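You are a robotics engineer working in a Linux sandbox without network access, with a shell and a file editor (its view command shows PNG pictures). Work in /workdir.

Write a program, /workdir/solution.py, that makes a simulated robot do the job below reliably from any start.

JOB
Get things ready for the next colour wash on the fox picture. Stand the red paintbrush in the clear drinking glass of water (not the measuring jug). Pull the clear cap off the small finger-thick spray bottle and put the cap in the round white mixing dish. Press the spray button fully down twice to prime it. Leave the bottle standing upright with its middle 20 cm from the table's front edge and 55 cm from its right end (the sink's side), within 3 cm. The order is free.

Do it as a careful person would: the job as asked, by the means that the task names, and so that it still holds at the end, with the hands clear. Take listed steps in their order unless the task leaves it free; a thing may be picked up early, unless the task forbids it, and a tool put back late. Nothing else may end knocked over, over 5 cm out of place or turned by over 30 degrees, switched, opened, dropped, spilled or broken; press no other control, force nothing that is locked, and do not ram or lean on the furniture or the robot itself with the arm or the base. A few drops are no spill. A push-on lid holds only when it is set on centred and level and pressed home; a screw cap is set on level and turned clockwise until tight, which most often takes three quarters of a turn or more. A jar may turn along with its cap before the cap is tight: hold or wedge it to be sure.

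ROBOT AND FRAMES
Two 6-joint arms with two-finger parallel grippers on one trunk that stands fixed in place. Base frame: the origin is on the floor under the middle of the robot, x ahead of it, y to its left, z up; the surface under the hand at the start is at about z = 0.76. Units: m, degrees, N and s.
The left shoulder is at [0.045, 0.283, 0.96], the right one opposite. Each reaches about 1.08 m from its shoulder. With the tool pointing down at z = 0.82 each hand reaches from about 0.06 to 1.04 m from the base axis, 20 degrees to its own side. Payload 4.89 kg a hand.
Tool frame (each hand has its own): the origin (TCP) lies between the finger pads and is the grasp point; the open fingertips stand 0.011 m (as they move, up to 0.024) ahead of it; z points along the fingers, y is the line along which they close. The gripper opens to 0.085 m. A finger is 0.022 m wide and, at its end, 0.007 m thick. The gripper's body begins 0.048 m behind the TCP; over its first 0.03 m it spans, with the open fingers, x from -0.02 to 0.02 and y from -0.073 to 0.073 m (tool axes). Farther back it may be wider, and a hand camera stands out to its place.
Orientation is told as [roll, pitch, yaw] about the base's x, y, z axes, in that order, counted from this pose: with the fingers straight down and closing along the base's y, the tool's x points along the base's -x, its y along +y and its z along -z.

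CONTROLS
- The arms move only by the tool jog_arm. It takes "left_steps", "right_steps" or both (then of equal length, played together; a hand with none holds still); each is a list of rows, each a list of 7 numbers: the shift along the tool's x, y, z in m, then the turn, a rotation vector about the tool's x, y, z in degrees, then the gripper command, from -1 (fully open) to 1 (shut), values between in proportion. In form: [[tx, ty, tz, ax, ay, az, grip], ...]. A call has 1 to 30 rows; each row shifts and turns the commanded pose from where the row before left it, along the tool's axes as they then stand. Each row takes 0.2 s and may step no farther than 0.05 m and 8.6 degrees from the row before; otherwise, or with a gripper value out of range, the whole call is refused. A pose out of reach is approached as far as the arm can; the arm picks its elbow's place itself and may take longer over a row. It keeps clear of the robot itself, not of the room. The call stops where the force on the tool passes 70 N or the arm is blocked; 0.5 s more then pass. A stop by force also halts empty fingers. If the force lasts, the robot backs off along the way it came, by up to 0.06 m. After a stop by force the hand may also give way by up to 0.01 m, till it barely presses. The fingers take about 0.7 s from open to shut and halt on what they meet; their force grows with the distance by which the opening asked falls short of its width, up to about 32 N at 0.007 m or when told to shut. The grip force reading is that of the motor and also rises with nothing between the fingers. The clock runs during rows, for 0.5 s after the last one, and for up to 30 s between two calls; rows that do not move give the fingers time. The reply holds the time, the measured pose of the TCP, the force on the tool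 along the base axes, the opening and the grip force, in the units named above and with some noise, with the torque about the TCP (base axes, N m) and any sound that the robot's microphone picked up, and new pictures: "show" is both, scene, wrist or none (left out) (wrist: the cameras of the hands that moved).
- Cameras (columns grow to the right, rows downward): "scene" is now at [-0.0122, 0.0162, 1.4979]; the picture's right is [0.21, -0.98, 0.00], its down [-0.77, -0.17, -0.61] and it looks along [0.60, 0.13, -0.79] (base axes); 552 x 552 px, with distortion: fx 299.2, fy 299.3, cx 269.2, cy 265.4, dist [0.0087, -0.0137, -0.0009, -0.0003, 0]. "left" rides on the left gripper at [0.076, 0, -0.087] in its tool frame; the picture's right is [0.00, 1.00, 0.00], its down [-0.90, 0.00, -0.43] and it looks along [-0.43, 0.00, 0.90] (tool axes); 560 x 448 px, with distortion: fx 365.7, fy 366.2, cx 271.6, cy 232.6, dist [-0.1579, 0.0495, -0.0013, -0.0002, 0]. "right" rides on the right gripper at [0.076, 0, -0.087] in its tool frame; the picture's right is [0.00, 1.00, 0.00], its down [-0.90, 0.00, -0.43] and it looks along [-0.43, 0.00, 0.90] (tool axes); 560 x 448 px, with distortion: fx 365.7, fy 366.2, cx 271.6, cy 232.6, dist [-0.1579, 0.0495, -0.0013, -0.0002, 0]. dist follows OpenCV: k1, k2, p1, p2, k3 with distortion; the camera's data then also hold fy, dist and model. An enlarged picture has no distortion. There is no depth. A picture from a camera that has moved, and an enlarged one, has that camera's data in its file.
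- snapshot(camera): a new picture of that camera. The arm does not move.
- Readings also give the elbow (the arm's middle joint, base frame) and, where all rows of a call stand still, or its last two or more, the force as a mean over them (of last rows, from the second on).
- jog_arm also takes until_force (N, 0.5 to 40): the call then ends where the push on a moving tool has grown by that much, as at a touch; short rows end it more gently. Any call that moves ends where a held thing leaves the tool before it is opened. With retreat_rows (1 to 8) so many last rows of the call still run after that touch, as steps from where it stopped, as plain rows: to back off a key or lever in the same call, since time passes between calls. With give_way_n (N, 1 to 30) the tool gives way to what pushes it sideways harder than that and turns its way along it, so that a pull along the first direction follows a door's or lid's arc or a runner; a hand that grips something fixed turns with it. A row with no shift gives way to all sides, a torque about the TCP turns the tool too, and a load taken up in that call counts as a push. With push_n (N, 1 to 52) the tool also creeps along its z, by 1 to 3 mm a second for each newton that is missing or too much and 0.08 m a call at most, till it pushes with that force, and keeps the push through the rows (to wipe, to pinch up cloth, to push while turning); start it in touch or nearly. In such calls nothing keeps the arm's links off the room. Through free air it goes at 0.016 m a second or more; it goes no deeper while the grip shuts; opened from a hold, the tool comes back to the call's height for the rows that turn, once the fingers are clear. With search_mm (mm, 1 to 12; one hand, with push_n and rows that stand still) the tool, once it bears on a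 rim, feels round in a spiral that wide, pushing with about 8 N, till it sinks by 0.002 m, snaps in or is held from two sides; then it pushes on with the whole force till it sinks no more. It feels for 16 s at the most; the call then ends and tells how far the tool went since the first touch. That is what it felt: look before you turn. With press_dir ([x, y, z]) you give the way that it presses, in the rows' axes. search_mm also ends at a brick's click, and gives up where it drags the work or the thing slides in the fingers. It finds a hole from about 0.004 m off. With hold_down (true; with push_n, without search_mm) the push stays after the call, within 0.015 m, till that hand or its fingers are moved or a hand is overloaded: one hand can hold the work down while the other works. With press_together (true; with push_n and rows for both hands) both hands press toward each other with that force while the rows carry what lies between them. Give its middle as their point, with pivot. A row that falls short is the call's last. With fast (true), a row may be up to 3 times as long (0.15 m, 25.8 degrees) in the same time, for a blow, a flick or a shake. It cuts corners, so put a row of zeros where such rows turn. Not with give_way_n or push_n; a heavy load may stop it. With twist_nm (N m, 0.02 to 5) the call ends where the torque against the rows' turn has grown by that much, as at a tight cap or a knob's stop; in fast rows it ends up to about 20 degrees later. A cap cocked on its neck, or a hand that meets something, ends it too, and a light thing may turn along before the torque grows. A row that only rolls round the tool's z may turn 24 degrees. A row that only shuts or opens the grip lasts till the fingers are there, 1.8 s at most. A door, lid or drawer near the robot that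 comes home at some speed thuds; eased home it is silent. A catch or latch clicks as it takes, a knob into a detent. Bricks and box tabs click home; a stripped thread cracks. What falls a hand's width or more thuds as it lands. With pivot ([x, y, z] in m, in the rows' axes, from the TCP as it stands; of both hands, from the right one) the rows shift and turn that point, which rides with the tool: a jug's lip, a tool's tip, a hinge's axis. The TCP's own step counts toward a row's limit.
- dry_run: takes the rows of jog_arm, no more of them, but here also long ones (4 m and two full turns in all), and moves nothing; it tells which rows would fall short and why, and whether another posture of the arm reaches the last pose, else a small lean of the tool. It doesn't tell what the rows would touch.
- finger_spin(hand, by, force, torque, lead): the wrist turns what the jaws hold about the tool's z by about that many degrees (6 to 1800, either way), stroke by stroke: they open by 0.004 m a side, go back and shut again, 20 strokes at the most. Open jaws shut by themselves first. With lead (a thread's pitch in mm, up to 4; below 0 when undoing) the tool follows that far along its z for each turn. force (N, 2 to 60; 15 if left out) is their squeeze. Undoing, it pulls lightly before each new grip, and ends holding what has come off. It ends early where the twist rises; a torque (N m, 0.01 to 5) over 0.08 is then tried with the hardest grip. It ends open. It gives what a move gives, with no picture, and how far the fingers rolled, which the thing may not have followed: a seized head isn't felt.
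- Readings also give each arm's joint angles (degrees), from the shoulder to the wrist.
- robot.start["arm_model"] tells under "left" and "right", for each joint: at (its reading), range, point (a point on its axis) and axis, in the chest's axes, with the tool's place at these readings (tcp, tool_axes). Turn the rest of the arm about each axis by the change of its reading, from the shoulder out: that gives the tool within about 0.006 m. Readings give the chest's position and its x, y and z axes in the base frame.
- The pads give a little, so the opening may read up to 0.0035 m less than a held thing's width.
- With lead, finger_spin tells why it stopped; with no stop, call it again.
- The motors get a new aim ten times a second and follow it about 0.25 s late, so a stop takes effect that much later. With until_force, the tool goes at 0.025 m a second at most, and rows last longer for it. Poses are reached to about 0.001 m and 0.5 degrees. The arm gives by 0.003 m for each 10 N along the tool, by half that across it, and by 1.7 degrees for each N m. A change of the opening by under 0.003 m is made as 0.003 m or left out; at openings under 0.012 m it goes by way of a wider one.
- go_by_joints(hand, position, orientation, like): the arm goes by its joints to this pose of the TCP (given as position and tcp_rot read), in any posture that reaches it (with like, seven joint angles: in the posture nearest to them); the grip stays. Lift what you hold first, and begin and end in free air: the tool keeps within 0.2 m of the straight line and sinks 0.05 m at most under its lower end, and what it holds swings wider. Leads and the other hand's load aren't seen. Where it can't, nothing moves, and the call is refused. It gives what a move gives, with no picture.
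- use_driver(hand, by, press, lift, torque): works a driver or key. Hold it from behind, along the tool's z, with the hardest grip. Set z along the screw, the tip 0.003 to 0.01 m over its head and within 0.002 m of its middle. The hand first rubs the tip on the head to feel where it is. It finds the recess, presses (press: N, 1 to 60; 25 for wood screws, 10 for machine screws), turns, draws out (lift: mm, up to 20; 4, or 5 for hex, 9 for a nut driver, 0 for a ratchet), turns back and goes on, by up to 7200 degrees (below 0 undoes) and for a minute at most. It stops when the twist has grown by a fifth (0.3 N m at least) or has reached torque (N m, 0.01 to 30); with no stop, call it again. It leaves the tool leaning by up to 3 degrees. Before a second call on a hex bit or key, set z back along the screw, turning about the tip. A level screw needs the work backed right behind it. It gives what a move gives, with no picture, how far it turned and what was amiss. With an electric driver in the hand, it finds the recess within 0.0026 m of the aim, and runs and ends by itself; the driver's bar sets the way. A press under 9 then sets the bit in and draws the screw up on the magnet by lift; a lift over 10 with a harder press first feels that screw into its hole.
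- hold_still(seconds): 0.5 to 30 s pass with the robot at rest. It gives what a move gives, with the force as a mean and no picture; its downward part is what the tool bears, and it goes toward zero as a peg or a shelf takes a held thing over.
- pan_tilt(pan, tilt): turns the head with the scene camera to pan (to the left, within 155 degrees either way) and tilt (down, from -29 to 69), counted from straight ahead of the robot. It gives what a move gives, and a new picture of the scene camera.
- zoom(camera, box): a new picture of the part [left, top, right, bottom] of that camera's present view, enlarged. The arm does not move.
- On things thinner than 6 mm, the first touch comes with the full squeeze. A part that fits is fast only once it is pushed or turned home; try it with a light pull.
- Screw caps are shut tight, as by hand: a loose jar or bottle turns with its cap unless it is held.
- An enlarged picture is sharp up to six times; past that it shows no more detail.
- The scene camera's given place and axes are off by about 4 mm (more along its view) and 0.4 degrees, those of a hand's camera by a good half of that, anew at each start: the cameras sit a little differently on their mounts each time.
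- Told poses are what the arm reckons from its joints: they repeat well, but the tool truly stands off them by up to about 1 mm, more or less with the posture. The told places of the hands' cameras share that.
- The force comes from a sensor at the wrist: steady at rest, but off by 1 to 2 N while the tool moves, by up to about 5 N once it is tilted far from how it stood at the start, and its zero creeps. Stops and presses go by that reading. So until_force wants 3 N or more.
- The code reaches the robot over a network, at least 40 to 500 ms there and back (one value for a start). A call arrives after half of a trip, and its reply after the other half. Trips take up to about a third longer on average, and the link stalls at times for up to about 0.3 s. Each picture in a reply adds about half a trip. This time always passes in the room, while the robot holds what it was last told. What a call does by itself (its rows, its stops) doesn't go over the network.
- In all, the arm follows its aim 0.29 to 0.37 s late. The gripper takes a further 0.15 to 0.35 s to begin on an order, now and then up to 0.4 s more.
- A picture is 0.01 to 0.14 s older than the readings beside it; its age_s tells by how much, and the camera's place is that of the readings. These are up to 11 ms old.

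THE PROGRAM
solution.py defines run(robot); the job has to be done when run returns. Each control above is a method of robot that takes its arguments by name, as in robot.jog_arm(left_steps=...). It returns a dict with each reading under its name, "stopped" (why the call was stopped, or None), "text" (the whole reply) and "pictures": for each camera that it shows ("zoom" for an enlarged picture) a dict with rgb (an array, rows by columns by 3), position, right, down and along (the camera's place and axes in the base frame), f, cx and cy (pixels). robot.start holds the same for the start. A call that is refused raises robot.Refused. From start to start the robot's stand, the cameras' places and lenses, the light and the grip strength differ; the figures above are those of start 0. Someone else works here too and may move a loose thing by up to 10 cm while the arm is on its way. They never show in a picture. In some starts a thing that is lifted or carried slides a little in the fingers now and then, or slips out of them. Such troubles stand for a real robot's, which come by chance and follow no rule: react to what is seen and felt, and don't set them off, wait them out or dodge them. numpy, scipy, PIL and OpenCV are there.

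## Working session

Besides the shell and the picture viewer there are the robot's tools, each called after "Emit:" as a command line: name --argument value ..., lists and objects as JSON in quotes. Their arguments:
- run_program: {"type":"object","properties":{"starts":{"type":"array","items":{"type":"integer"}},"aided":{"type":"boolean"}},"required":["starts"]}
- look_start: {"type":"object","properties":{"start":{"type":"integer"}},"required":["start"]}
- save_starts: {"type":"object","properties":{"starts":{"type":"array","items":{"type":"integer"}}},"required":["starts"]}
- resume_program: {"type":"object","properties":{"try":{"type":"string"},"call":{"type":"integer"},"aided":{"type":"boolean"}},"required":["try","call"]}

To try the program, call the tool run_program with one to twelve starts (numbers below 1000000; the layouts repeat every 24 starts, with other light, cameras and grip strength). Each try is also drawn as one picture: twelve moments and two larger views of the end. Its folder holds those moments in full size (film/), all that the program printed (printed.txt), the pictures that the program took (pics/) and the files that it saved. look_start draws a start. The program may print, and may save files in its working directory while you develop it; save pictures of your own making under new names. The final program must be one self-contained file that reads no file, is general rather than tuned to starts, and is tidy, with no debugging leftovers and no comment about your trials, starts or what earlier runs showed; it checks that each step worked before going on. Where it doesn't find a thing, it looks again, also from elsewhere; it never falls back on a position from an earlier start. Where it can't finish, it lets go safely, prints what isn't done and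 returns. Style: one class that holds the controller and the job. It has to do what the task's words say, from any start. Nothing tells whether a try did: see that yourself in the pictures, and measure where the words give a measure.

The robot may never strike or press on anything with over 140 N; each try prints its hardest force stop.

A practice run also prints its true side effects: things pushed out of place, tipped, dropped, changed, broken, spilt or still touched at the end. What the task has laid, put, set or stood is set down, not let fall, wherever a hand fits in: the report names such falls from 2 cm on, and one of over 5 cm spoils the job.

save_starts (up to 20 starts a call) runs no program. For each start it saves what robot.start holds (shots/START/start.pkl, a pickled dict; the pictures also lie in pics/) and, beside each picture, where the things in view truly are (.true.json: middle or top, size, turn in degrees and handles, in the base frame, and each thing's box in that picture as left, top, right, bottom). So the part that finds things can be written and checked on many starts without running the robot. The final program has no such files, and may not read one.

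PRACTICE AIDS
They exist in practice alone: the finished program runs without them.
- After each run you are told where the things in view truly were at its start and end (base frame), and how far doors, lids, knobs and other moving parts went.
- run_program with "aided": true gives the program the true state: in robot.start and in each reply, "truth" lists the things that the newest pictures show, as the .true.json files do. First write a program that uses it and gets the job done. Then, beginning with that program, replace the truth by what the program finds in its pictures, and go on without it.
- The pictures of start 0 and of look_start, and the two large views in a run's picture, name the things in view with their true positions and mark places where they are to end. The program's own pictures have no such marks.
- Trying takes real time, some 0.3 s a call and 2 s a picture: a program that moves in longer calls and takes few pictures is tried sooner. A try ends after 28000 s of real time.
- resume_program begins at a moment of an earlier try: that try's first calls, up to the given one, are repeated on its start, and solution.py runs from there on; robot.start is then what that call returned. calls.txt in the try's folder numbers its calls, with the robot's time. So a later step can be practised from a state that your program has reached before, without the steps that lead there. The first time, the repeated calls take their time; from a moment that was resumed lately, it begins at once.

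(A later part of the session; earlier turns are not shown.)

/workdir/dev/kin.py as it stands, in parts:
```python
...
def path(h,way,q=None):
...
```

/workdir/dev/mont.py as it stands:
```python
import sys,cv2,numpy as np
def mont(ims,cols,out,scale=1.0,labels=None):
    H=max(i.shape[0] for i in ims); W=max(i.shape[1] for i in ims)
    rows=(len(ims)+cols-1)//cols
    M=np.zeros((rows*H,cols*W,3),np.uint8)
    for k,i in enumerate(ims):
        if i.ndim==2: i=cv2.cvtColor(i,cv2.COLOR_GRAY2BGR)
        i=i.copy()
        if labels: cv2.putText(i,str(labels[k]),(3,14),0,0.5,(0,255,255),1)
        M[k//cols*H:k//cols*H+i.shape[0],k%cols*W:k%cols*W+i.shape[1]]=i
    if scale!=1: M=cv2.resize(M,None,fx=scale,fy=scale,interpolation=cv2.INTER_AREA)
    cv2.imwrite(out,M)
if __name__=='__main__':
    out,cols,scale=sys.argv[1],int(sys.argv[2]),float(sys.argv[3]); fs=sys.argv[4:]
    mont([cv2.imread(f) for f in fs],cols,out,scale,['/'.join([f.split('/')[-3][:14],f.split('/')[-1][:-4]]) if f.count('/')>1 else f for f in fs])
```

View /workdir/tmp/m.png

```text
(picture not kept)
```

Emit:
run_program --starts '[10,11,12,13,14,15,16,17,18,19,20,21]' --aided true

```text
start 10: the program ran to its end; ended at 139 s after 94 calls; force stops 0; side effects: none; picture: runs/011_start10/film.png
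truly, at the start (base frame, m): red paintbrush middle [0.563, 0.083, 0.764], turned -57.0 degrees; water glass middle [0.79, 0.011, 0.817], turned -90.0 degrees; small spray bottle middle [0.772, -0.082, 0.798], turned -90.0 degrees; spray button middle [0.772, -0.082, 0.841], slid to -0.0 (shut 0.0, open 0.005); table front top [0.345, 0.1, 0.76], turned -90.0 degrees; clear ruler middle [0.612, 0.305, 0.761], turned -60.0 degrees; dark red pen cap middle [0.635, 0.312, 0.764], turned -146.0 degrees; dark red felt pen middle [0.674, 0.254, 0.764], turned -146.0 degrees; blank card middle [0.585, -0.2, 0.76], turned -93.0 degrees; scarlet felt pen middle [0.674, 0.322, 0.764], turned -157.0 degrees; salmon pen cap middle [0.677, 0.343, 0.764], turned -145.0 degrees; pencil middle [0.49, 0.43, 0.764], turned -87.0 degrees; scarlet pen cap middle [0.646, 0.387, 0.764], turned -157.0 degrees; painted fox card middle [0.68, 0.12, 0.76], turned -92.0 degrees; salmon felt pen middle [0.716, 0.285, 0.764], turned -145.0 degrees; orange felt pen middle [0.732, 0.224, 0.764], turned 28.0 degrees
truly, at the end (base frame, m): red paintbrush middle [0.796, -0.008, 0.852], turned 13.0 degrees; water glass middle [0.79, 0.011, 0.817], turned -90.0 degrees; fineliner middle [0.787, 0.078, 0.765], turned 150.0 degrees; fineliner cap middle [0.813, 0.12, 0.765], turned 150.0 degrees; eraser middle [0.811, 0.156, 0.765], turned -52.0 degrees; orange pen cap middle [0.765, 0.162, 0.764], turned 28.0 degrees; painted fox card middle [0.68, 0.12, 0.76], turned -92.0 degrees; orange felt pen middle [0.732, 0.224, 0.764], turned 28.0 degrees; black felt pen middle [0.906, 0.205, 0.766], turned 128.0 degrees; brown felt pen middle [0.9, 0.213, 0.766], turned 128.0 degrees; ochre felt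 pen middle [0.893, 0.222, 0.766], turned 128.0 degrees; yellow felt pen middle [0.886, 0.23, 0.766], turned 128.0 degrees; lime felt pen middle [0.88, 0.239, 0.766], turned 128.0 degrees; pine green felt pen middle [0.873, 0.247, 0.766], turned 128.0 degrees; leaf green felt pen middle [0.866, 0.256, 0.766], turned 128.0 degrees; dark red felt pen middle [0.674, 0.254, 0.764], turned -146.0 degrees
truly, parts that move: spray button slides from 0 (shut) to 5 (open) mm: -0 at the start, -0 to 5 on the way, -0 at the end; fan rotor turns from 0 (shut) to 360 (open) degrees: 0 at the start, 0 to 0 on the way, 0 at the end
button 0.005 39.2

start 11: the program ran to its end; ended at 147 s after 88 calls; force stops 0; side effects: none; picture: runs/011_start11/film.png
truly, at the start (base frame, m): red paintbrush middle [0.563, 0.033, 0.764], turned -57.0 degrees; water glass middle [0.79, -0.039, 0.817], turned -90.0 degrees; small spray bottle middle [0.772, -0.132, 0.798], turned -90.0 degrees; spray button middle [0.772, -0.132, 0.841], slid to -0.0 (shut 0.0, open 0.005); table front top [0.345, 0.05, 0.76], turned -90.0 degrees; clear ruler middle [0.612, 0.255, 0.761], turned -60.0 degrees; dark red pen cap middle [0.635, 0.262, 0.764], turned -146.0 degrees; dark red felt pen middle [0.674, 0.204, 0.764], turned -146.0 degrees; scarlet felt pen middle [0.673, 0.272, 0.764], turned -157.0 degrees; salmon pen cap middle [0.677, 0.293, 0.764], turned -145.0 degrees; scarlet pen cap middle [0.646, 0.337, 0.764], turned -157.0 degrees; salmon felt pen middle [0.716, 0.235, 0.764], turned -145.0 degrees; painted fox card middle [0.68, 0.07, 0.76], turned -92.0 degrees; orange felt pen middle [0.732, 0.174, 0.764], turned 28.0 degrees; pencil middle [0.49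, 0.38, 0.764], turned -87.0 degrees; blank card middle [0.585, -0.25, 0.76], turned -93.0 degrees
truly, at the end (base frame, m): red paintbrush middle [0.797, -0.058, 0.852], turned 13.0 degrees; water glass middle [0.79, -0.039, 0.817], turned -90.0 degrees; small spray bottle middle [0.419, -0.1, 0.798], turned -90.0 degrees; fineliner middle [0.787, 0.028, 0.765], turned 150.0 degrees; fineliner cap middle [0.813, 0.07, 0.765], turned 150.0 degrees; eraser middle [0.811, 0.106, 0.765], turned -52.0 degrees; orange pen cap middle [0.765, 0.112, 0.764], turned 28.0 degrees; painted fox card middle [0.68, 0.07, 0.76], turned -92.0 degrees; orange felt pen middle [0.732, 0.174, 0.764], turned 28.0 degrees; black felt pen middle [0.906, 0.155, 0.766], turned 128.0 degrees; brown felt pen middle [0.9, 0.163, 0.766], turned 128.0 degrees; ochre felt pen middle [0.893, 0.172, 0.766], turned 128.0 degrees; yellow felt pen middle [0.886, 0.18, 0.766], turned 128.0 degrees; lime felt pen middle [0.88, 0.189, 0.766], turned 128.0 degrees; pine green felt pen middle [0.873, 0.197, 0.766], turned 128.0 degrees; leaf green felt pen middle [0.866, 0.206, 0.766], turned 128.0 degrees
truly, parts that move: spray button slides from 0 (shut) to 5 (open) mm: -0 at the start, -0 to -0 on the way, -0 at the end; fan rotor turns from 0 (shut) to 360 (open) degrees: 0 at the start, 0 to 0 on the way, 0 at the end; fan switch slides from 0 (shut) to 12 (open) mm: 0 at the start, 0 to 0 on the way, 0 at the end
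CAP [-0.332  0.318 -0.002] 0 None 75.5
button -0.0 60.8

start 12: the program ran to its end; ended at 143 s after 94 calls; force stops 0; side effects: none; picture: runs/011_start12/film.png
truly, at the start (base frame, m): red paintbrush middle [0.563, 0.083, 0.764], turned -57.0 degrees; water glass middle [0.79, 0.011, 0.817], turned -90.0 degrees; small spray bottle middle [0.772, -0.082, 0.798], turned -90.0 degrees; spray button middle [0.772, -0.082, 0.841], slid to -0.0 (shut 0.0, open 0.005); table front top [0.345, 0.1, 0.76], turned -90.0 degrees; painted fox card middle [0.68, 0.12, 0.76], turned -92.0 degrees; dark red felt pen middle [0.674, 0.254, 0.764], turned -146.0 degrees; clear ruler middle [0.612, 0.305, 0.761], turned -60.0 degrees; dark red pen cap middle [0.635, 0.312, 0.764], turned -146.0 degrees; blank card middle [0.585, -0.2, 0.76], turned -93.0 degrees; orange felt pen middle [0.732, 0.224, 0.764], turned 28.0 degrees; scarlet felt pen middle [0.674, 0.322, 0.764], turned -157.0 degrees; salmon felt pen middle [0.716, 0.285, 0.764], turned -145.0 degrees; salmon pen cap middle [0.677, 0.343, 0.764], turned -145.0 degrees; orange pen cap middle [0.765, 0.162, 0.764], turned 28.0 degrees
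truly, at the end (base frame, m): red paintbrush middle [0.796, -0.008, 0.852], turned 15.0 degrees; water glass middle [0.79, 0.011, 0.817], turned -90.0 degrees; fineliner middle [0.787, 0.078, 0.765], turned 150.0 degrees; fineliner cap middle [0.813, 0.12, 0.765], turned 150.0 degrees; eraser middle [0.811, 0.156, 0.765], turned -52.0 degrees; orange pen cap middle [0.765, 0.162, 0.764], turned 28.0 degrees; painted fox card middle [0.68, 0.12, 0.76], turned -92.0 degrees; orange felt pen middle [0.732, 0.224, 0.764], turned 28.0 degrees; black felt pen middle [0.906, 0.205, 0.766], turned 128.0 degrees; brown felt pen middle [0.9, 0.213, 0.766], turned 128.0 degrees; ochre felt pen middle [0.893, 0.222, 0.766], turned 128.0 degrees; yellow felt pen middle [0.886, 0.23, 0.766], turned 128.0 degrees; lime felt pen middle [0.88, 0.239, 0.766], turned 128.0 degrees; pine green felt pen middle [0.873, 0.247, 0.766], turned 128.0 degrees; leaf green felt pen middle [0.866, 0.256, 0.766], turned 128.0 degrees; dark red felt pen middle [0.674, 0.254, 0.764], turned -146.0 degrees
truly, parts that move: spray button slides from 0 (shut) to 5 (open) mm: -0 at the start, -0 to 5 on the way, -0 at the end; fan rotor turns from 0 (shut) to 360 (open) degrees: 0 at the start, 0 to 0 on the way, 0 at the end
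button 0.005 34.2

start 13: the program ran to its end; ended at 137 s after 94 calls; force stops 0; side effects: none; picture: runs/011_start13/film.png
truly, at the start (base frame, m): red paintbrush middle [0.563, 0.034, 0.764], turned -57.0 degrees; water glass middle [0.79, -0.039, 0.817], turned -90.0 degrees; small spray bottle middle [0.772, -0.132, 0.798], turned -90.0 degrees; spray button middle [0.772, -0.132, 0.841], slid to -0.0 (shut 0.0, open 0.005); table front top [0.345, 0.05, 0.76], turned -90.0 degrees; blank card middle [0.585, -0.25, 0.76], turned -93.0 degrees
truly, at the end (base frame, m): red paintbrush middle [0.797, -0.063, 0.857], turned 15.0 degrees; water glass middle [0.79, -0.039, 0.817], turned -90.0 degrees; small spray bottle middle [0.419, -0.1, 0.798], turned -90.0 degrees; fineliner middle [0.787, 0.028, 0.765], turned 150.0 degrees; fineliner cap middle [0.813, 0.07, 0.765], turned 150.0 degrees; eraser middle [0.811, 0.106, 0.765], turned -52.0 degrees; orange pen cap middle [0.765, 0.112, 0.764], turned 28.0 degrees; painted fox card middle [0.68, 0.07, 0.76], turned -92.0 degrees; orange felt pen middle [0.732, 0.174, 0.764], turned 28.0 degrees; black felt pen middle [0.906, 0.155, 0.766], turned 128.0 degrees; brown felt pen middle [0.9, 0.163, 0.766], turned 128.0 degrees; ochre felt pen middle [0.893, 0.172, 0.766], turned 128.0 degrees; yellow felt pen middle [0.886, 0.18, 0.766], turned 128.0 degrees; lime felt pen middle [0.88, 0.189, 0.766], turned 128.0 degrees; pine green felt pen middle [0.873, 0.198, 0.766], turned 128.0 degrees; leaf green felt pen middle [0.866, 0.206, 0.766], turned 128.0 degrees
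truly, parts that move: spray button slides from 0 (shut) to 5 (open) mm: -0 at the start, -0 to 5 on the way, -0 at the end; fan rotor turns from 0 (shut) to 360 (open) degrees: 0 at the start, 0 to 0 on the way, 0 at the end; fan switch slides from 0 (shut) to 12 (open) mm: 0 at the start, 0 to 0 on the way, 0 at the end
button 0.005 36.0

start 14: the program ran to its end; ended at 140 s after 75 calls; force stops 0; side effects: atomiser/cap tipped; picture: runs/011_start14/film.png
truly, at the start (base frame, m): red paintbrush middle [0.563, 0.083, 0.764], turned -57.0 degrees; water glass middle [0.79, 0.011, 0.817], turned -90.0 degrees; small spray bottle middle [0.772, -0.082, 0.798], turned -90.0 degrees; spray button middle [0.772, -0.082, 0.841], slid to -0.0 (shut 0.0, open 0.005); table front top [0.345, 0.1, 0.76], turned -90.0 degrees; blank card middle [0.585, -0.2, 0.76], turned -93.0 degrees; clear ruler middle [0.612, 0.305, 0.761], turned -60.0 degrees; red paint pan middle [0.715, -0.268, 0.766], turned -10.0 degrees; dark red pen cap middle [0.635, 0.312, 0.764], turned -146.0 degrees; yellow paint pan middle [0.715, -0.23, 0.766], turned -50.0 degrees; dark red felt pen middle [0.674, 0.254, 0.764], turned -146.0 degrees; orange paint pan middle [0.715, -0.192, 0.766], turned -90.0 degrees; paper ball middle [0.53, -0.53, 0.775], turned -70.0 degrees; scarlet felt pen middle [0.674, 0.322, 0.764], turned -157.0 degrees; paint tin middle [0.735, -0.23, 0.766], turned -90.0 degrees
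truly, at the end (base frame, m): red paintbrush middle [0.564, 0.082, 0.764], turned -57.0 degrees; water glass middle [0.79, 0.011, 0.817], turned -90.0 degrees; small spray bottle middle [0.418, -0.049, 0.798], turned -90.0 degrees; spray button middle [0.418, -0.049, 0.841], slid to -0.0 (shut 0.0, open 0.005); table front top [0.345, 0.1, 0.76], turned -90.0 degrees; spray bottle cap middle [0.426, -0.053, 0.841], turned -115.0 degrees; painted fox card middle [0.68, 0.12, 0.76], turned -92.0 degrees; dark red felt pen middle [0.674, 0.254, 0.764], turned -146.0 degrees; fineliner middle [0.787, 0.078, 0.765], turned 150.0 degrees; orange felt pen middle [0.732, 0.224, 0.764], turned 28.0 degrees; clear ruler middle [0.612, 0.305, 0.761], turned -60.0 degrees; dark red pen cap middle [0.635, 0.312, 0.764], turned -146.0 degrees; blank card middle [0.585, -0.2, 0.76], turned -93.0 degrees; salmon felt pen middle [0.716, 0.285, 0.764], turned -145.0 degrees; scarlet felt pen middle [0.674, 0.322, 0.764], turned -157.0 degrees; paper ball middle [0.53, -0.53, 0.775], turned -70.0 degrees
truly, parts that move: spray button slides from 0 (shut) to 5 (open) mm: -0 at the start, -0 to 1.7 on the way, -0 at the end; fan rotor turns from 0 (shut) to 360 (open) degrees: 0 at the start, 0 to 0 on the way, 0 at the end
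CAP [-0.036  0.039 -0.034] 67 stopped in row 4 (right hand): the held thing left the tool; the commanded pose is now the measured one 84.8
button 0.0016 56.2
BRUSH heldbrush [-0.152 -0.01   0.017] [0.564 0.082 0.764] 91 None 138.9

start 15: the program ran to its end; ended at 142 s after 94 calls; force stops 0; side effects: none; picture: runs/011_start15/film.png
truly, at the start (base frame, m): red paintbrush middle [0.563, 0.033, 0.764], turned -57.0 degrees; water glass middle [0.79, -0.039, 0.817], turned -90.0 degrees; small spray bottle middle [0.772, -0.132, 0.798], turned -90.0 degrees; spray button middle [0.772, -0.132, 0.841], slid to -0.0 (shut 0.0, open 0.005); table front top [0.345, 0.05, 0.76], turned -90.0 degrees; blank card middle [0.585, -0.25, 0.76], turned -93.0 degrees; spray bottle cap middle [0.772, -0.132, 0.837], turned -90.0 degrees; orange paint pan middle [0.715, -0.242, 0.766], turned -90.0 degrees; yellow paint pan middle [0.715, -0.28, 0.766], turned -50.0 degrees; red paint pan middle [0.715, -0.318, 0.766], turned -10.0 degrees; paint tin middle [0.735, -0.28, 0.766], turned -90.0 degrees; brown paint pan middle [0.755, -0.242, 0.766], turned 30.0 degrees; blue paint pan middle [0.755, -0.28, 0.766], turned 70.0 degrees; green paint pan middle [0.755, -0.318, 0.766], turned 110.0 degrees
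truly, at the end (base frame, m): red paintbrush middle [0.8, -0.063, 0.857], turned 14.0 degrees; water glass middle [0.79, -0.039, 0.817], turned -90.0 degrees; small spray bottle middle [0.418, -0.099, 0.798], turned -90.0 degrees; fineliner middle [0.787, 0.028, 0.765], turned 150.0 degrees; fineliner cap middle [0.813, 0.07, 0.765], turned 150.0 degrees; eraser middle [0.811, 0.106, 0.765], turned -52.0 degrees; orange pen cap middle [0.765, 0.112, 0.764], turned 28.0 degrees; painted fox card middle [0.68, 0.07, 0.76], turned -92.0 degrees; orange felt pen middle [0.732, 0.174, 0.764], turned 28.0 degrees; black felt pen middle [0.906, 0.155, 0.766], turned 128.0 degrees; brown felt pen middle [0.9, 0.163, 0.766], turned 128.0 degrees; ochre felt pen middle [0.893, 0.172, 0.766], turned 128.0 degrees; yellow felt pen middle [0.886, 0.18, 0.766], turned 128.0 degrees; lime felt pen middle [0.88, 0.189, 0.766], turned 128.0 degrees; pine green felt pen middle [0.873, 0.197, 0.766], turned 128.0 degrees; leaf green felt pen middle [0.866, 0.206, 0.766], turned 128.0 degrees
truly, parts that move: spray button slides from 0 (shut) to 5 (open) mm: -0 at the start, -0 to 5 on the way, -0 at the end; fan rotor turns from 0 (shut) to 360 (open) degrees: 0 at the start, 0 to 0 on the way, 0 at the end; fan switch slides from 0 (shut) to 12 (open) mm: 0 at the start, 0 to 0 on the way, 0 at the end
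button 0.005 35.1

start 16: the program ran to its end; ended at 135 s after 94 calls; force stops 0; side effects: none; picture: runs/011_start16/film.png
truly, at the start (base frame, m): red paintbrush middle [0.563, 0.083, 0.764], turned -57.0 degrees; water glass middle [0.79, 0.011, 0.817], turned -90.0 degrees; small spray bottle middle [0.772, -0.082, 0.798], turned -90.0 degrees; spray button middle [0.772, -0.082, 0.841], slid to -0.0 (shut 0.0, open 0.005); table front top [0.345, 0.1, 0.76], turned -90.0 degrees; blank card middle [0.585, -0.2, 0.76], turned -93.0 degrees; painted fox card middle [0.68, 0.12, 0.76], turned -92.0 degrees; dark red felt pen middle [0.674, 0.254, 0.764], turned -146.0 degrees; spray bottle cap middle [0.772, -0.082, 0.837], turned -90.0 degrees; clear ruler middle [0.612, 0.305, 0.761], turned -60.0 degrees; yellow paint pan middle [0.715, -0.23, 0.766], turned -50.0 degrees; dark red pen cap middle [0.635, 0.312, 0.764], turned -146.0 degrees; orange paint pan middle [0.715, -0.192, 0.766], turned -90.0 degrees; red paint pan middle [0.715, -0.268, 0.766], turned -10.0 degrees; orange felt pen middle [0.732, 0.224, 0.764], turned 28.0 degrees; scarlet felt pen middle [0.674, 0.322, 0.764], turned -157.0 degrees
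truly, at the end (base frame, m): red paintbrush middle [0.799, -0.013, 0.856], turned 14.0 degrees; water glass middle [0.79, 0.011, 0.817], turned -90.0 degrees; fineliner middle [0.787, 0.078, 0.765], turned 150.0 degrees; fineliner cap middle [0.813, 0.12, 0.765], turned 150.0 degrees; eraser middle [0.811, 0.156, 0.765], turned -52.0 degrees; orange pen cap middle [0.765, 0.162, 0.764], turned 28.0 degrees; painted fox card middle [0.68, 0.12, 0.76], turned -92.0 degrees; orange felt pen middle [0.732, 0.224, 0.764], turned 28.0 degrees; black felt pen middle [0.906, 0.205, 0.766], turned 128.0 degrees; brown felt pen middle [0.9, 0.213, 0.766], turned 128.0 degrees; ochre felt pen middle [0.893, 0.222, 0.766], turned 128.0 degrees; yellow felt pen middle [0.886, 0.23, 0.766], turned 128.0 degrees; lime felt pen middle [0.88, 0.239, 0.766], turned 128.0 degrees; pine green felt pen middle [0.873, 0.247, 0.766], turned 128.0 degrees; leaf green felt pen middle [0.866, 0.256, 0.766], turned 128.0 degrees; dark red felt pen middle [0.674, 0.254, 0.764], turned -146.0 degrees
truly, parts that move: spray button slides from 0 (shut) to 5 (open) mm: -0 at the start, -0 to 5 on the way, -0 at the end; fan rotor turns from 0 (shut) to 360 (open) degrees: 0 at the start, 0 to 0 on the way, 0 at the end
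button 0.005 32.7

start 17: the program ran to its end; ended at 148 s after 88 calls; force stops 0; side effects: none; picture: runs/011_start17/film.png
truly, at the start (base frame, m): red paintbrush middle [0.563, 0.033, 0.764], turned -57.0 degrees; water glass middle [0.79, -0.039, 0.817], turned -90.0 degrees; small spray bottle middle [0.772, -0.132, 0.798], turned -90.0 degrees; spray button middle [0.772, -0.132, 0.841], slid to -0.0 (shut 0.0, open 0.005); table front top [0.345, 0.05, 0.76], turned -90.0 degrees; spray bottle cap middle [0.772, -0.132, 0.837], turned -90.0 degrees; red paint pan middle [0.715, -0.318, 0.766], turned -10.0 degrees; yellow paint pan middle [0.715, -0.28, 0.766], turned -50.0 degrees; blank card middle [0.585, -0.25, 0.76], turned -93.0 degrees; orange paint pan middle [0.715, -0.242, 0.766], turned -90.0 degrees; paint tin middle [0.735, -0.28, 0.766], turned -90.0 degrees; green paint pan middle [0.755, -0.318, 0.766], turned 110.0 degrees; blue paint pan middle [0.755, -0.28, 0.766], turned 70.0 degrees; brown paint pan middle [0.755, -0.242, 0.766], turned 30.0 degrees; mixing dish middle [0.75, -0.42, 0.769], turned -90.0 degrees; clear ruler middle [0.612, 0.255, 0.761], turned -60.0 degrees
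truly, at the end (base frame, m): red paintbrush middle [0.799, -0.063, 0.856], turned 16.0 degrees; water glass middle [0.79, -0.039, 0.817], turned -90.0 degrees; small spray bottle middle [0.418, -0.1, 0.798], turned -90.0 degrees; fineliner middle [0.787, 0.028, 0.765], turned 150.0 degrees; fineliner cap middle [0.813, 0.07, 0.765], turned 150.0 degrees; eraser middle [0.811, 0.106, 0.765], turned -52.0 degrees; orange pen cap middle [0.765, 0.112, 0.764], turned 28.0 degrees; painted fox card middle [0.68, 0.07, 0.76], turned -92.0 degrees; orange felt pen middle [0.732, 0.174, 0.764], turned 28.0 degrees; black felt pen middle [0.906, 0.155, 0.766], turned 128.0 degrees; brown felt pen middle [0.9, 0.163, 0.766], turned 128.0 degrees; ochre felt pen middle [0.893, 0.172, 0.766], turned 128.0 degrees; yellow felt pen middle [0.886, 0.18, 0.766], turned 128.0 degrees; lime felt pen middle [0.88, 0.189, 0.766], turned 128.0 degrees; pine green felt pen middle [0.873, 0.197, 0.766], turned 128.0 degrees; leaf green felt pen middle [0.866, 0.206, 0.766], turned 128.0 degrees
truly, parts that move: spray button slides from 0 (shut) to 5 (open) mm: -0 at the start, -0 to 5 on the way, -0 at the end; fan rotor turns from 0 (shut) to 360 (open) degrees: 0 at the start, 0 to 0 on the way, 0 at the end; fan switch slides from 0 (shut) to 12 (open) mm: 0 at the start, 0 to 0 on the way, 0 at the end
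CAP [-0.028  0.035 -0.091] 0 stopped in row 11 (right hand): the held thing left the tool; the commanded pose is now the measured one 74.9
button 0.005 38.6

start 18: the program ran to its end; ended at 148 s after 94 calls; force stops 0; side effects: none; picture: runs/011_start18/film.png
truly, at the start (base frame, m): red paintbrush middle [0.563, 0.083, 0.764], turned -57.0 degrees; water glass middle [0.79, 0.011, 0.817], turned -90.0 degrees; small spray bottle middle [0.772, -0.082, 0.798], turned -90.0 degrees; spray button middle [0.772, -0.082, 0.841], slid to -0.0 (shut 0.0, open 0.005); table front top [0.345, 0.1, 0.76], turned -90.0 degrees; blank card middle [0.585, -0.2, 0.76], turned -93.0 degrees; yellow paint pan middle [0.715, -0.23, 0.766], turned -50.0 degrees; orange paint pan middle [0.715, -0.192, 0.766], turned -90.0 degrees; red paint pan middle [0.715, -0.268, 0.766], turned -10.0 degrees; spray bottle cap middle [0.772, -0.082, 0.837], turned -90.0 degrees; paint tin middle [0.735, -0.23, 0.766], turned -90.0 degrees; blue paint pan middle [0.755, -0.23, 0.766], turned 70.0 degrees; brown paint pan middle [0.755, -0.192, 0.766], turned 30.0 degrees; green paint pan middle [0.755, -0.268, 0.766], turned 110.0 degrees; clear ruler middle [0.612, 0.305, 0.761], turned -60.0 degrees; dark red felt pen middle [0.674, 0.254, 0.764], turned -146.0 degrees
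truly, at the end (base frame, m): red paintbrush middle [0.798, -0.013, 0.856], turned 12.0 degrees; water glass middle [0.79, 0.011, 0.817], turned -90.0 degrees; fineliner middle [0.787, 0.078, 0.765], turned 150.0 degrees; fineliner cap middle [0.813, 0.12, 0.765], turned 150.0 degrees; eraser middle [0.811, 0.156, 0.765], turned -52.0 degrees; orange pen cap middle [0.765, 0.162, 0.764], turned 28.0 degrees; painted fox card middle [0.68, 0.12, 0.76], turned -92.0 degrees; orange felt pen middle [0.732, 0.224, 0.764], turned 28.0 degrees; black felt pen middle [0.906, 0.205, 0.766], turned 128.0 degrees; brown felt pen middle [0.9, 0.213, 0.766], turned 128.0 degrees; ochre felt pen middle [0.893, 0.222, 0.766], turned 128.0 degrees; yellow felt pen middle [0.886, 0.23, 0.766], turned 128.0 degrees; lime felt pen middle [0.88, 0.239, 0.766], turned 128.0 degrees; pine green felt pen middle [0.873, 0.247, 0.766], turned 128.0 degrees; leaf green felt pen middle [0.866, 0.256, 0.766], turned 128.0 degrees; dark red felt pen middle [0.674, 0.254, 0.764], turned -146.0 degrees
truly, parts that move: spray button slides from 0 (shut) to 5 (open) mm: -0 at the start, -0 to 5 on the way, -0 at the end; fan rotor turns from 0 (shut) to 360 (open) degrees: 0 at the start, 0 to 0 on the way, 0 at the end
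button 0.005 35.9

start 19: the program ran to its end; ended at 150 s after 94 calls; force stops 0; side effects: none; picture: runs/011_start19/film.png
truly, at the start (base frame, m): red paintbrush middle [0.563, 0.034, 0.764], turned -57.0 degrees; water glass middle [0.79, -0.039, 0.817], turned -90.0 degrees; small spray bottle middle [0.772, -0.132, 0.798], turned -90.0 degrees; spray button middle [0.772, -0.132, 0.841], slid to -0.0 (shut 0.0, open 0.005); table front top [0.345, 0.05, 0.76], turned -90.0 degrees; clear ruler middle [0.612, 0.255, 0.761], turned -60.0 degrees; blank card middle [0.585, -0.25, 0.76], turned -93.0 degrees; dark red pen cap middle [0.635, 0.262, 0.764], turned -146.0 degrees; dark red felt pen middle [0.673, 0.204, 0.764], turned -146.0 degrees; red paint pan middle [0.715, -0.318, 0.766], turned -10.0 degrees; painted fox card middle [0.68, 0.07, 0.76], turned -92.0 degrees; scarlet felt pen middle [0.673, 0.273, 0.764], turned -157.0 degrees; yellow paint pan middle [0.715, -0.28, 0.766], turned -50.0 degrees; orange felt pen middle [0.732, 0.174, 0.764], turned 28.0 degrees; salmon pen cap middle [0.677, 0.293, 0.764], turned -145.0 degrees; salmon felt pen middle [0.716, 0.235, 0.764], turned -145.0 degrees
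truly, at the end (base frame, m): red paintbrush middle [0.8, -0.062, 0.856], turned 15.0 degrees; water glass middle [0.79, -0.039, 0.817], turned -90.0 degrees; small spray bottle middle [0.42, -0.1, 0.798], turned -90.0 degrees; fineliner middle [0.787, 0.028, 0.765], turned 150.0 degrees; fineliner cap middle [0.813, 0.07, 0.765], turned 150.0 degrees; eraser middle [0.811, 0.106, 0.765], turned -52.0 degrees; orange pen cap middle [0.765, 0.112, 0.764], turned 28.0 degrees; painted fox card middle [0.68, 0.07, 0.76], turned -92.0 degrees; orange felt pen middle [0.732, 0.174, 0.764], turned 28.0 degrees; black felt pen middle [0.906, 0.155, 0.766], turned 128.0 degrees; brown felt pen middle [0.9, 0.163, 0.766], turned 128.0 degrees; ochre felt pen middle [0.893, 0.172, 0.766], turned 128.0 degrees; yellow felt pen middle [0.886, 0.18, 0.766], turned 128.0 degrees; lime felt pen middle [0.88, 0.189, 0.766], turned 128.0 degrees; pine green felt pen middle [0.873, 0.198, 0.766], turned 128.0 degrees; leaf green felt pen middle [0.866, 0.206, 0.766], turned 128.0 degrees
truly, parts that move: spray button slides from 0 (shut) to 5 (open) mm: -0 at the start, -0 to 5 on the way, -0 at the end; fan rotor turns from 0 (shut) to 360 (open) degrees: 0 at the start, 0 to 0 on the way, 0 at the end; fan switch slides from 0 (shut) to 12 (open) mm: 0 at the start, 0 to 0 on the way, 0 at the end
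button 0.005 36.0

start 20: the program ran to its end; ended at 143 s after 94 calls; force stops 0; side effects: none; picture: runs/011_start20/film.png
truly, at the start (base frame, m): red paintbrush middle [0.563, 0.083, 0.764], turned -57.0 degrees; water glass middle [0.79, 0.011, 0.817], turned -90.0 degrees; small spray bottle middle [0.772, -0.082, 0.798], turned -90.0 degrees; spray button middle [0.772, -0.082, 0.841], slid to -0.0 (shut 0.0, open 0.005); table front top [0.345, 0.1, 0.76], turned -90.0 degrees; clear ruler middle [0.612, 0.305, 0.761], turned -60.0 degrees; dark red felt pen middle [0.674, 0.254, 0.764], turned -146.0 degrees; painted fox card middle [0.68, 0.12, 0.76], turned -92.0 degrees; dark red pen cap middle [0.635, 0.312, 0.764], turned -146.0 degrees; blank card middle [0.585, -0.2, 0.76], turned -93.0 degrees; scarlet felt pen middle [0.674, 0.322, 0.764], turned -157.0 degrees; orange felt pen middle [0.732, 0.224, 0.764], turned 28.0 degrees; salmon felt pen middle [0.716, 0.285, 0.764], turned -145.0 degrees; salmon pen cap middle [0.677, 0.343, 0.764], turned -145.0 degrees
truly, at the end (base frame, m): red paintbrush middle [0.796, -0.008, 0.852], turned 8.0 degrees; water glass middle [0.79, 0.011, 0.817], turned -90.0 degrees; fineliner middle [0.787, 0.078, 0.765], turned 150.0 degrees; fineliner cap middle [0.813, 0.12, 0.765], turned 150.0 degrees; eraser middle [0.811, 0.156, 0.765], turned -52.0 degrees; orange pen cap middle [0.765, 0.162, 0.764], turned 28.0 degrees; painted fox card middle [0.68, 0.12, 0.76], turned -92.0 degrees; orange felt pen middle [0.732, 0.224, 0.764], turned 28.0 degrees; black felt pen middle [0.906, 0.205, 0.766], turned 128.0 degrees; brown felt pen middle [0.9, 0.213, 0.766], turned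 128.0 degrees; ochre felt pen middle [0.893, 0.222, 0.766], turned 128.0 degrees; yellow felt pen middle [0.886, 0.23, 0.766], turned 128.0 degrees; lime felt pen middle [0.88, 0.239, 0.766], turned 128.0 degrees; pine green felt pen middle [0.873, 0.247, 0.766], turned 128.0 degrees; leaf green felt pen middle [0.866, 0.256, 0.766], turned 128.0 degrees; dark red felt pen middle [0.674, 0.254, 0.764], turned -146.0 degrees
truly, parts that move: spray button slides from 0 (shut) to 5 (open) mm: -0 at the start, -0 to 5 on the way, -0 at the end; fan rotor turns from 0 (shut) to 360 (open) degrees: 0 at the start, 0 to 0 on the way, 0 at the end
button 0.005 36.1

start 21: the program ran to its end; ended at 136 s after 94 calls; force stops 0; side effects: none; picture: runs/011_start21/film.png
truly, at the start (base frame, m): red paintbrush middle [0.563, 0.083, 0.764], turned -57.0 degrees; water glass middle [0.79, 0.011, 0.817], turned -90.0 degrees; small spray bottle middle [0.772, -0.082, 0.798], turned -90.0 degrees; spray button middle [0.772, -0.082, 0.841], slid to -0.0 (shut 0.0, open 0.005); table front top [0.345, 0.1, 0.76], turned -90.0 degrees; blank card middle [0.585, -0.2, 0.76], turned -93.0 degrees
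truly, at the end (base frame, m): red paintbrush middle [0.798, -0.013, 0.856], turned 16.0 degrees; water glass middle [0.79, 0.011, 0.817], turned -90.0 degrees; fineliner middle [0.787, 0.078, 0.765], turned 150.0 degrees; fineliner cap middle [0.813, 0.12, 0.765], turned 150.0 degrees; eraser middle [0.811, 0.156, 0.765], turned -52.0 degrees; orange pen cap middle [0.765, 0.162, 0.764], turned 28.0 degrees; painted fox card middle [0.68, 0.12, 0.76], turned -92.0 degrees; orange felt pen middle [0.732, 0.224, 0.764], turned 28.0 degrees; black felt pen middle [0.906, 0.205, 0.766], turned 128.0 degrees; brown felt pen middle [0.9, 0.213, 0.766], turned 128.0 degrees; ochre felt pen middle [0.893, 0.222, 0.766], turned 128.0 degrees; yellow felt pen middle [0.886, 0.23, 0.766], turned 128.0 degrees; lime felt pen middle [0.88, 0.239, 0.766], turned 128.0 degrees; pine green felt pen middle [0.873, 0.247, 0.766], turned 128.0 degrees; leaf green felt pen middle [0.866, 0.256, 0.766], turned 128.0 degrees; dark red felt pen middle [0.674, 0.254, 0.764], turned -146.0 degrees
truly, parts that move: spray button slides from 0 (shut) to 5 (open) mm: -0 at the start, -0 to 5 on the way, -0 at the end; fan rotor turns from 0 (shut) to 360 (open) degrees: 0 at the start, 0 to 0 on the way, 0 at the end
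button 0.005 32.6
```

```bash
cd /workdir; for s in 11 14 17; do echo == $s; grep -B4 -A4 -E "^r pull" runs/011_start$s/log.txt | cut -c1-190; done; echo == 14 brush; tail -9 runs/011_start14/log.txt | cut -c1-190
```

```text
== 11
l  t 54.9 at [ 0.4187 -0.1011  0.797 ] err [-0.3 -1.1  0. ] F [1.7, 1.4, 1.3] w 0.0605 0.0 
l jaw 0.0 t 56.6 w 0.0187 37.6 F [1.7, 1.4, 1.5] None
r  t 58.2 at [ 0.4175 -0.1001  0.8496] err [-0.5 -0.1 -0.4] F [0.0, -0.2, 0.4] w 0.0503 0.1 
r jaw 0.017 t 64.2 w 0.0429 37.5 F [2.6, -0.4, 1.3] None
r pull t 69.4 at [ 0.4175 -0.1     0.8838] err [-0.5  0.  -1.2] F [0.5, -0.3, -0.3] w 0.0172 0.0 
r cap t 75.5 at [ 0.7496 -0.4184  0.8385] err [-0.4  1.6 -1.5] F [0.2, -0.3, 0.6] w 0.0172 0.1 
r  t 79.1 at [ 0.4165 -0.0991  0.919 ] err [-1.5  0.9 -1. ] F [0.1, -0.4, 0.0] w 0.0172 0.1 
r jaw 0.0 t 81.0 w 0.0 29.1 F [0.5, -0.5, 0.1] None
r  t 82.5 at [ 0.4165 -0.0988  0.8773] err [-1.5  1.2 -0.7] F [0.4, 0.1, 0.8] w 0.0 28.7 
== 14
l jaw 0.0 t 69.8 w 0.0187 36.3 F [1.2, -0.7, -0.1] None
r  t 71.8 at [ 0.4177 -0.0497  0.8503] err [-0.3  0.3  0.3] F [0.4, -0.6, 0.2] w 0.0505 0.1 
r jaw 0.017 t 77.8 w 0.0432 36.7 F [3.1, -0.6, 0.8] None
   HEARD pop
r pull t 82.4 at [ 0.4174 -0.0504  0.8845] err [-0.6 -0.4 -0.5] F [0.2, -0.7, -0.8] w 0.0192 17.6 
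r cap t 84.8 at [ 0.4631 -0.0932  0.8778] err [-286.9  276.8   37.8] F [0.4, -0.3, -0.1] w 0.0168 0.1 stopped in row 4 (right hand): the held thing left the tool; the commanded pose is now t
r  t 86.9 at [ 0.4172 -0.0496  0.9202] err [-0.8  0.4  0.2] F [-0.3, -0.8, -0.5] w 0.0168 0.0 
r jaw 0.0 t 89.1 w 0.0 30.2 F [-0.1, -0.8, -0.8] None
r  t 90.7 at [ 0.4179 -0.0497  0.8784] err [-0.1  0.3  0.4] F [0.3, -0.1, 1.7] w 0.0 29.7 
== 17
l jaw 0.0 t 63.1 w 0.0189 33.8 F [0.4, 0.9, 0.8] None
r  t 65.0 at [ 0.4182 -0.1005  0.85  ] err [ 0.2 -0.5  0. ] F [0.1, 0.8, 0.3] w 0.0504 0.0 
r jaw 0.017 t 67.0 w 0.0192 18.2 F [1.1, -3.0, 4.7] None
   HEARD pop
r pull t 71.5 at [ 0.4177 -0.1003  0.8839] err [-0.3 -0.3 -1.1] F [-0.3, 0.0, -0.3] w 0.0192 18.9 
r cap t 74.9 at [ 0.565  -0.2422  0.8637] err [-185.   177.8   23.7] F [-0.5, 1.1, 0.2] w 0.0164 0.0 stopped in row 11 (right hand): the held thing left the tool; the commanded pose is now t
r  t 77.6 at [ 0.4174 -0.1     0.9202] err [-0.6  0.   0.2] F [-0.1, 0.3, 0.1] w 0.0164 0.1 
r jaw 0.0 t 79.6 w 0.0 27.7 F [-0.2, 0.3, 0.2] None
r  t 81.1 at [ 0.4179 -0.1002  0.878 ] err [-0.1 -0.2  0. ] F [-0.4, 0.7, 0.1] w 0.0 27.6 
== 14 brush
l  t 120.1 at [0.7093 0.0106 1.02  ] err [-0.7 -0.4  0. ] F [0.4, -0.5, -0.8] w 0.0607 0.1 
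l jaw 0.035 t 122.8 w 0.0348 0.1 F [-0.1, -0.2, -0.1] None
l  t 125.0 at [0.5285 0.0611 0.905 ] err [-1.  -0.1  0.5] F [0.2, 0.0, 0.4] w 0.0348 0.0 
l  t 127.1 at [0.5285 0.0606 0.8248] err [-1.  -0.6  0.3] F [0.2, -0.5, -0.1] w 0.0345 0.0 
l jaw 0.02 t 129.3 w 0.0195 0.0 F [0.6, -0.4, 0.0] None
l  t 131.9 at [0.5288 0.0607 0.785 ] err [-0.7 -0.5  0.5] F [-0.1, 0.0, 0.3] w 0.0195 0.1 
l jaw 0.0 t 133.5 w 0.0 27.0 F [-1.3, -0.2, 9.6] None
l  t 134.9 at [0.5278 0.0604 0.8032] err [ -1.7  -0.8 -31.3] F [0.0, -0.6, -1.0] w 0.0 29.9 stopped in row 3 (left hand): the held thing left the tool; the commanded pose is now the 
l carry t 138.9 at [0.5598 0.0612 0.96  ] err [-0.2  0.2  0. ] F [2.7, -1.7, -1.1] w 0.0 30.0 
```

```bash
cd /workdir; python3 dev/mont.py tmp/m.png 4 0.7 runs/011_start11/d0{18,19,20}*.png runs/011_start11/d0*uncapped.png runs/011_start14/d0{18,19,20}*.png runs/011_start14/d0*uncapped.png runs/011_start17/d020*.png runs/011_start14/d0*brush.png
```

```text
(no output)
```

View /workdir/tmp/m.png

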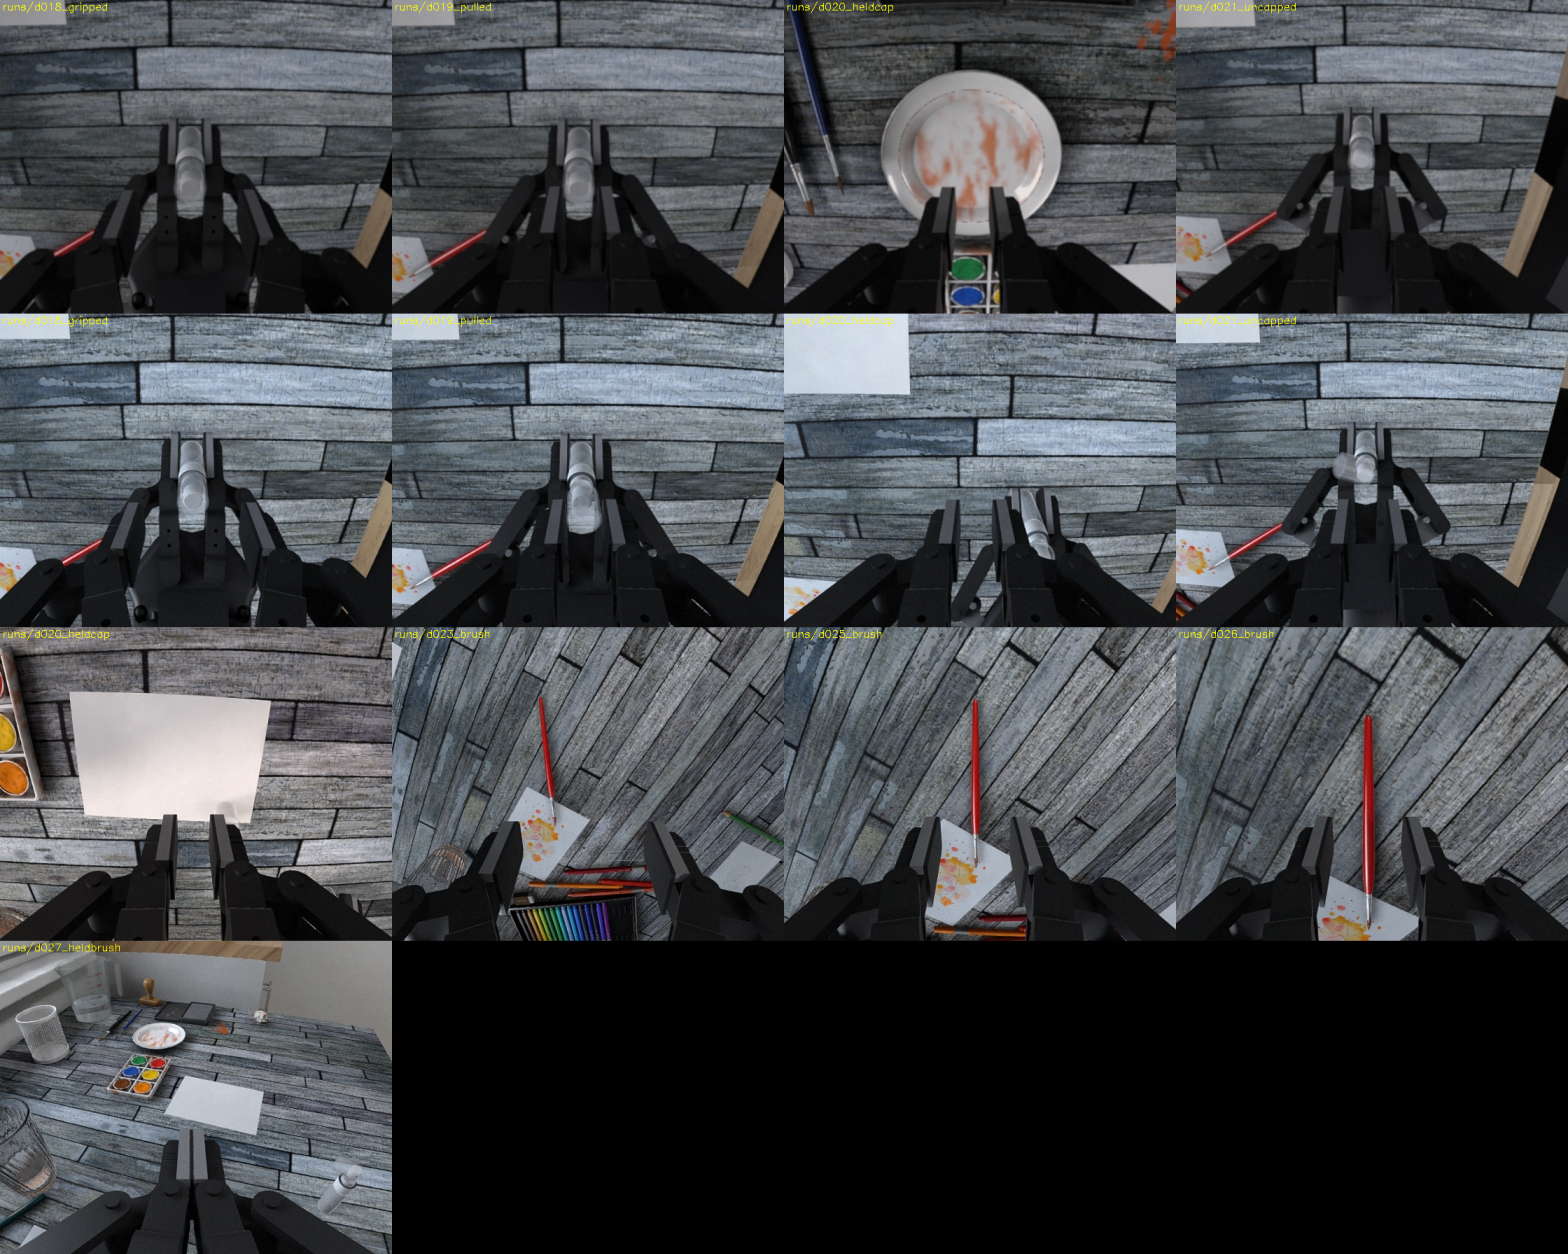

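```bash
cd /workdir; cat > dev/data.py <<'E'
import pickle,glob,cv2,numpy as np,sys
sys.path.insert(0,'/workdir/dev')
from mont import mont
def load(run,tags=None):
    out=[]
    for m in pickle.load(open(run+'/meta.pkl','rb')):
        if tags and m['tag'] not in tags: continue
        m=dict(m); m['pic']=dict(m['pic'],rgb=cv2.imread(run+'/'+m['file'])[...,::-1].copy()); m['run']=run; out.append(m)
    return out
def runs(*pats): return sorted(r for p in pats for r in glob.glob('/workdir/runs/'+p) if glob.glob(r+'/meta.pkl'))
def proj(p,P):
    d=np.array(P)-p['position']; z=d@p['along']; x=d@p['right']/z; y=d@p['down']/z
    if 'dist' in p:
        r2=x*x+y*y; k=1+p['dist'][0]*r2+p['dist'][1]*r2*r2; x,y=x*k,y*k
    return p['cx']+p['f']*x,p['cy']+p['f']*y
def crop(m,P,half,size=160):
    p=m['pic']; u,v=proj(p,P); h=half*p['f']/((np.array(P)-p['position'])@p['along'])
    s=size/2/h
    return cv2.warpAffine(p['rgb'][...,::-1],np.array([[s,0,size/2-s*u],[0,s,size/2-s*v]]),(size,size),flags=cv2.INTER_CUBIC)
E
cat > tmp/v1.py <<'E'
import sys; sys.path.insert(0,'dev')
from data import *
ims=[]
for r in runs('011_*')[:10]:
    ms=load(r)
    for k in (4,11,13,14,15,17):
        m=ms[k]; ims.append(crop(m,np.array(m['truth']['small spray bottle']['centre'])+[0,0,0.008],0.045,165))
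ims=[ims[j*6+i] for i in range(6) for j in range(10)]
mont(ims,10,'tmp/m.png')
E
python3 tmp/v1.py
```

```text
(no output)
```

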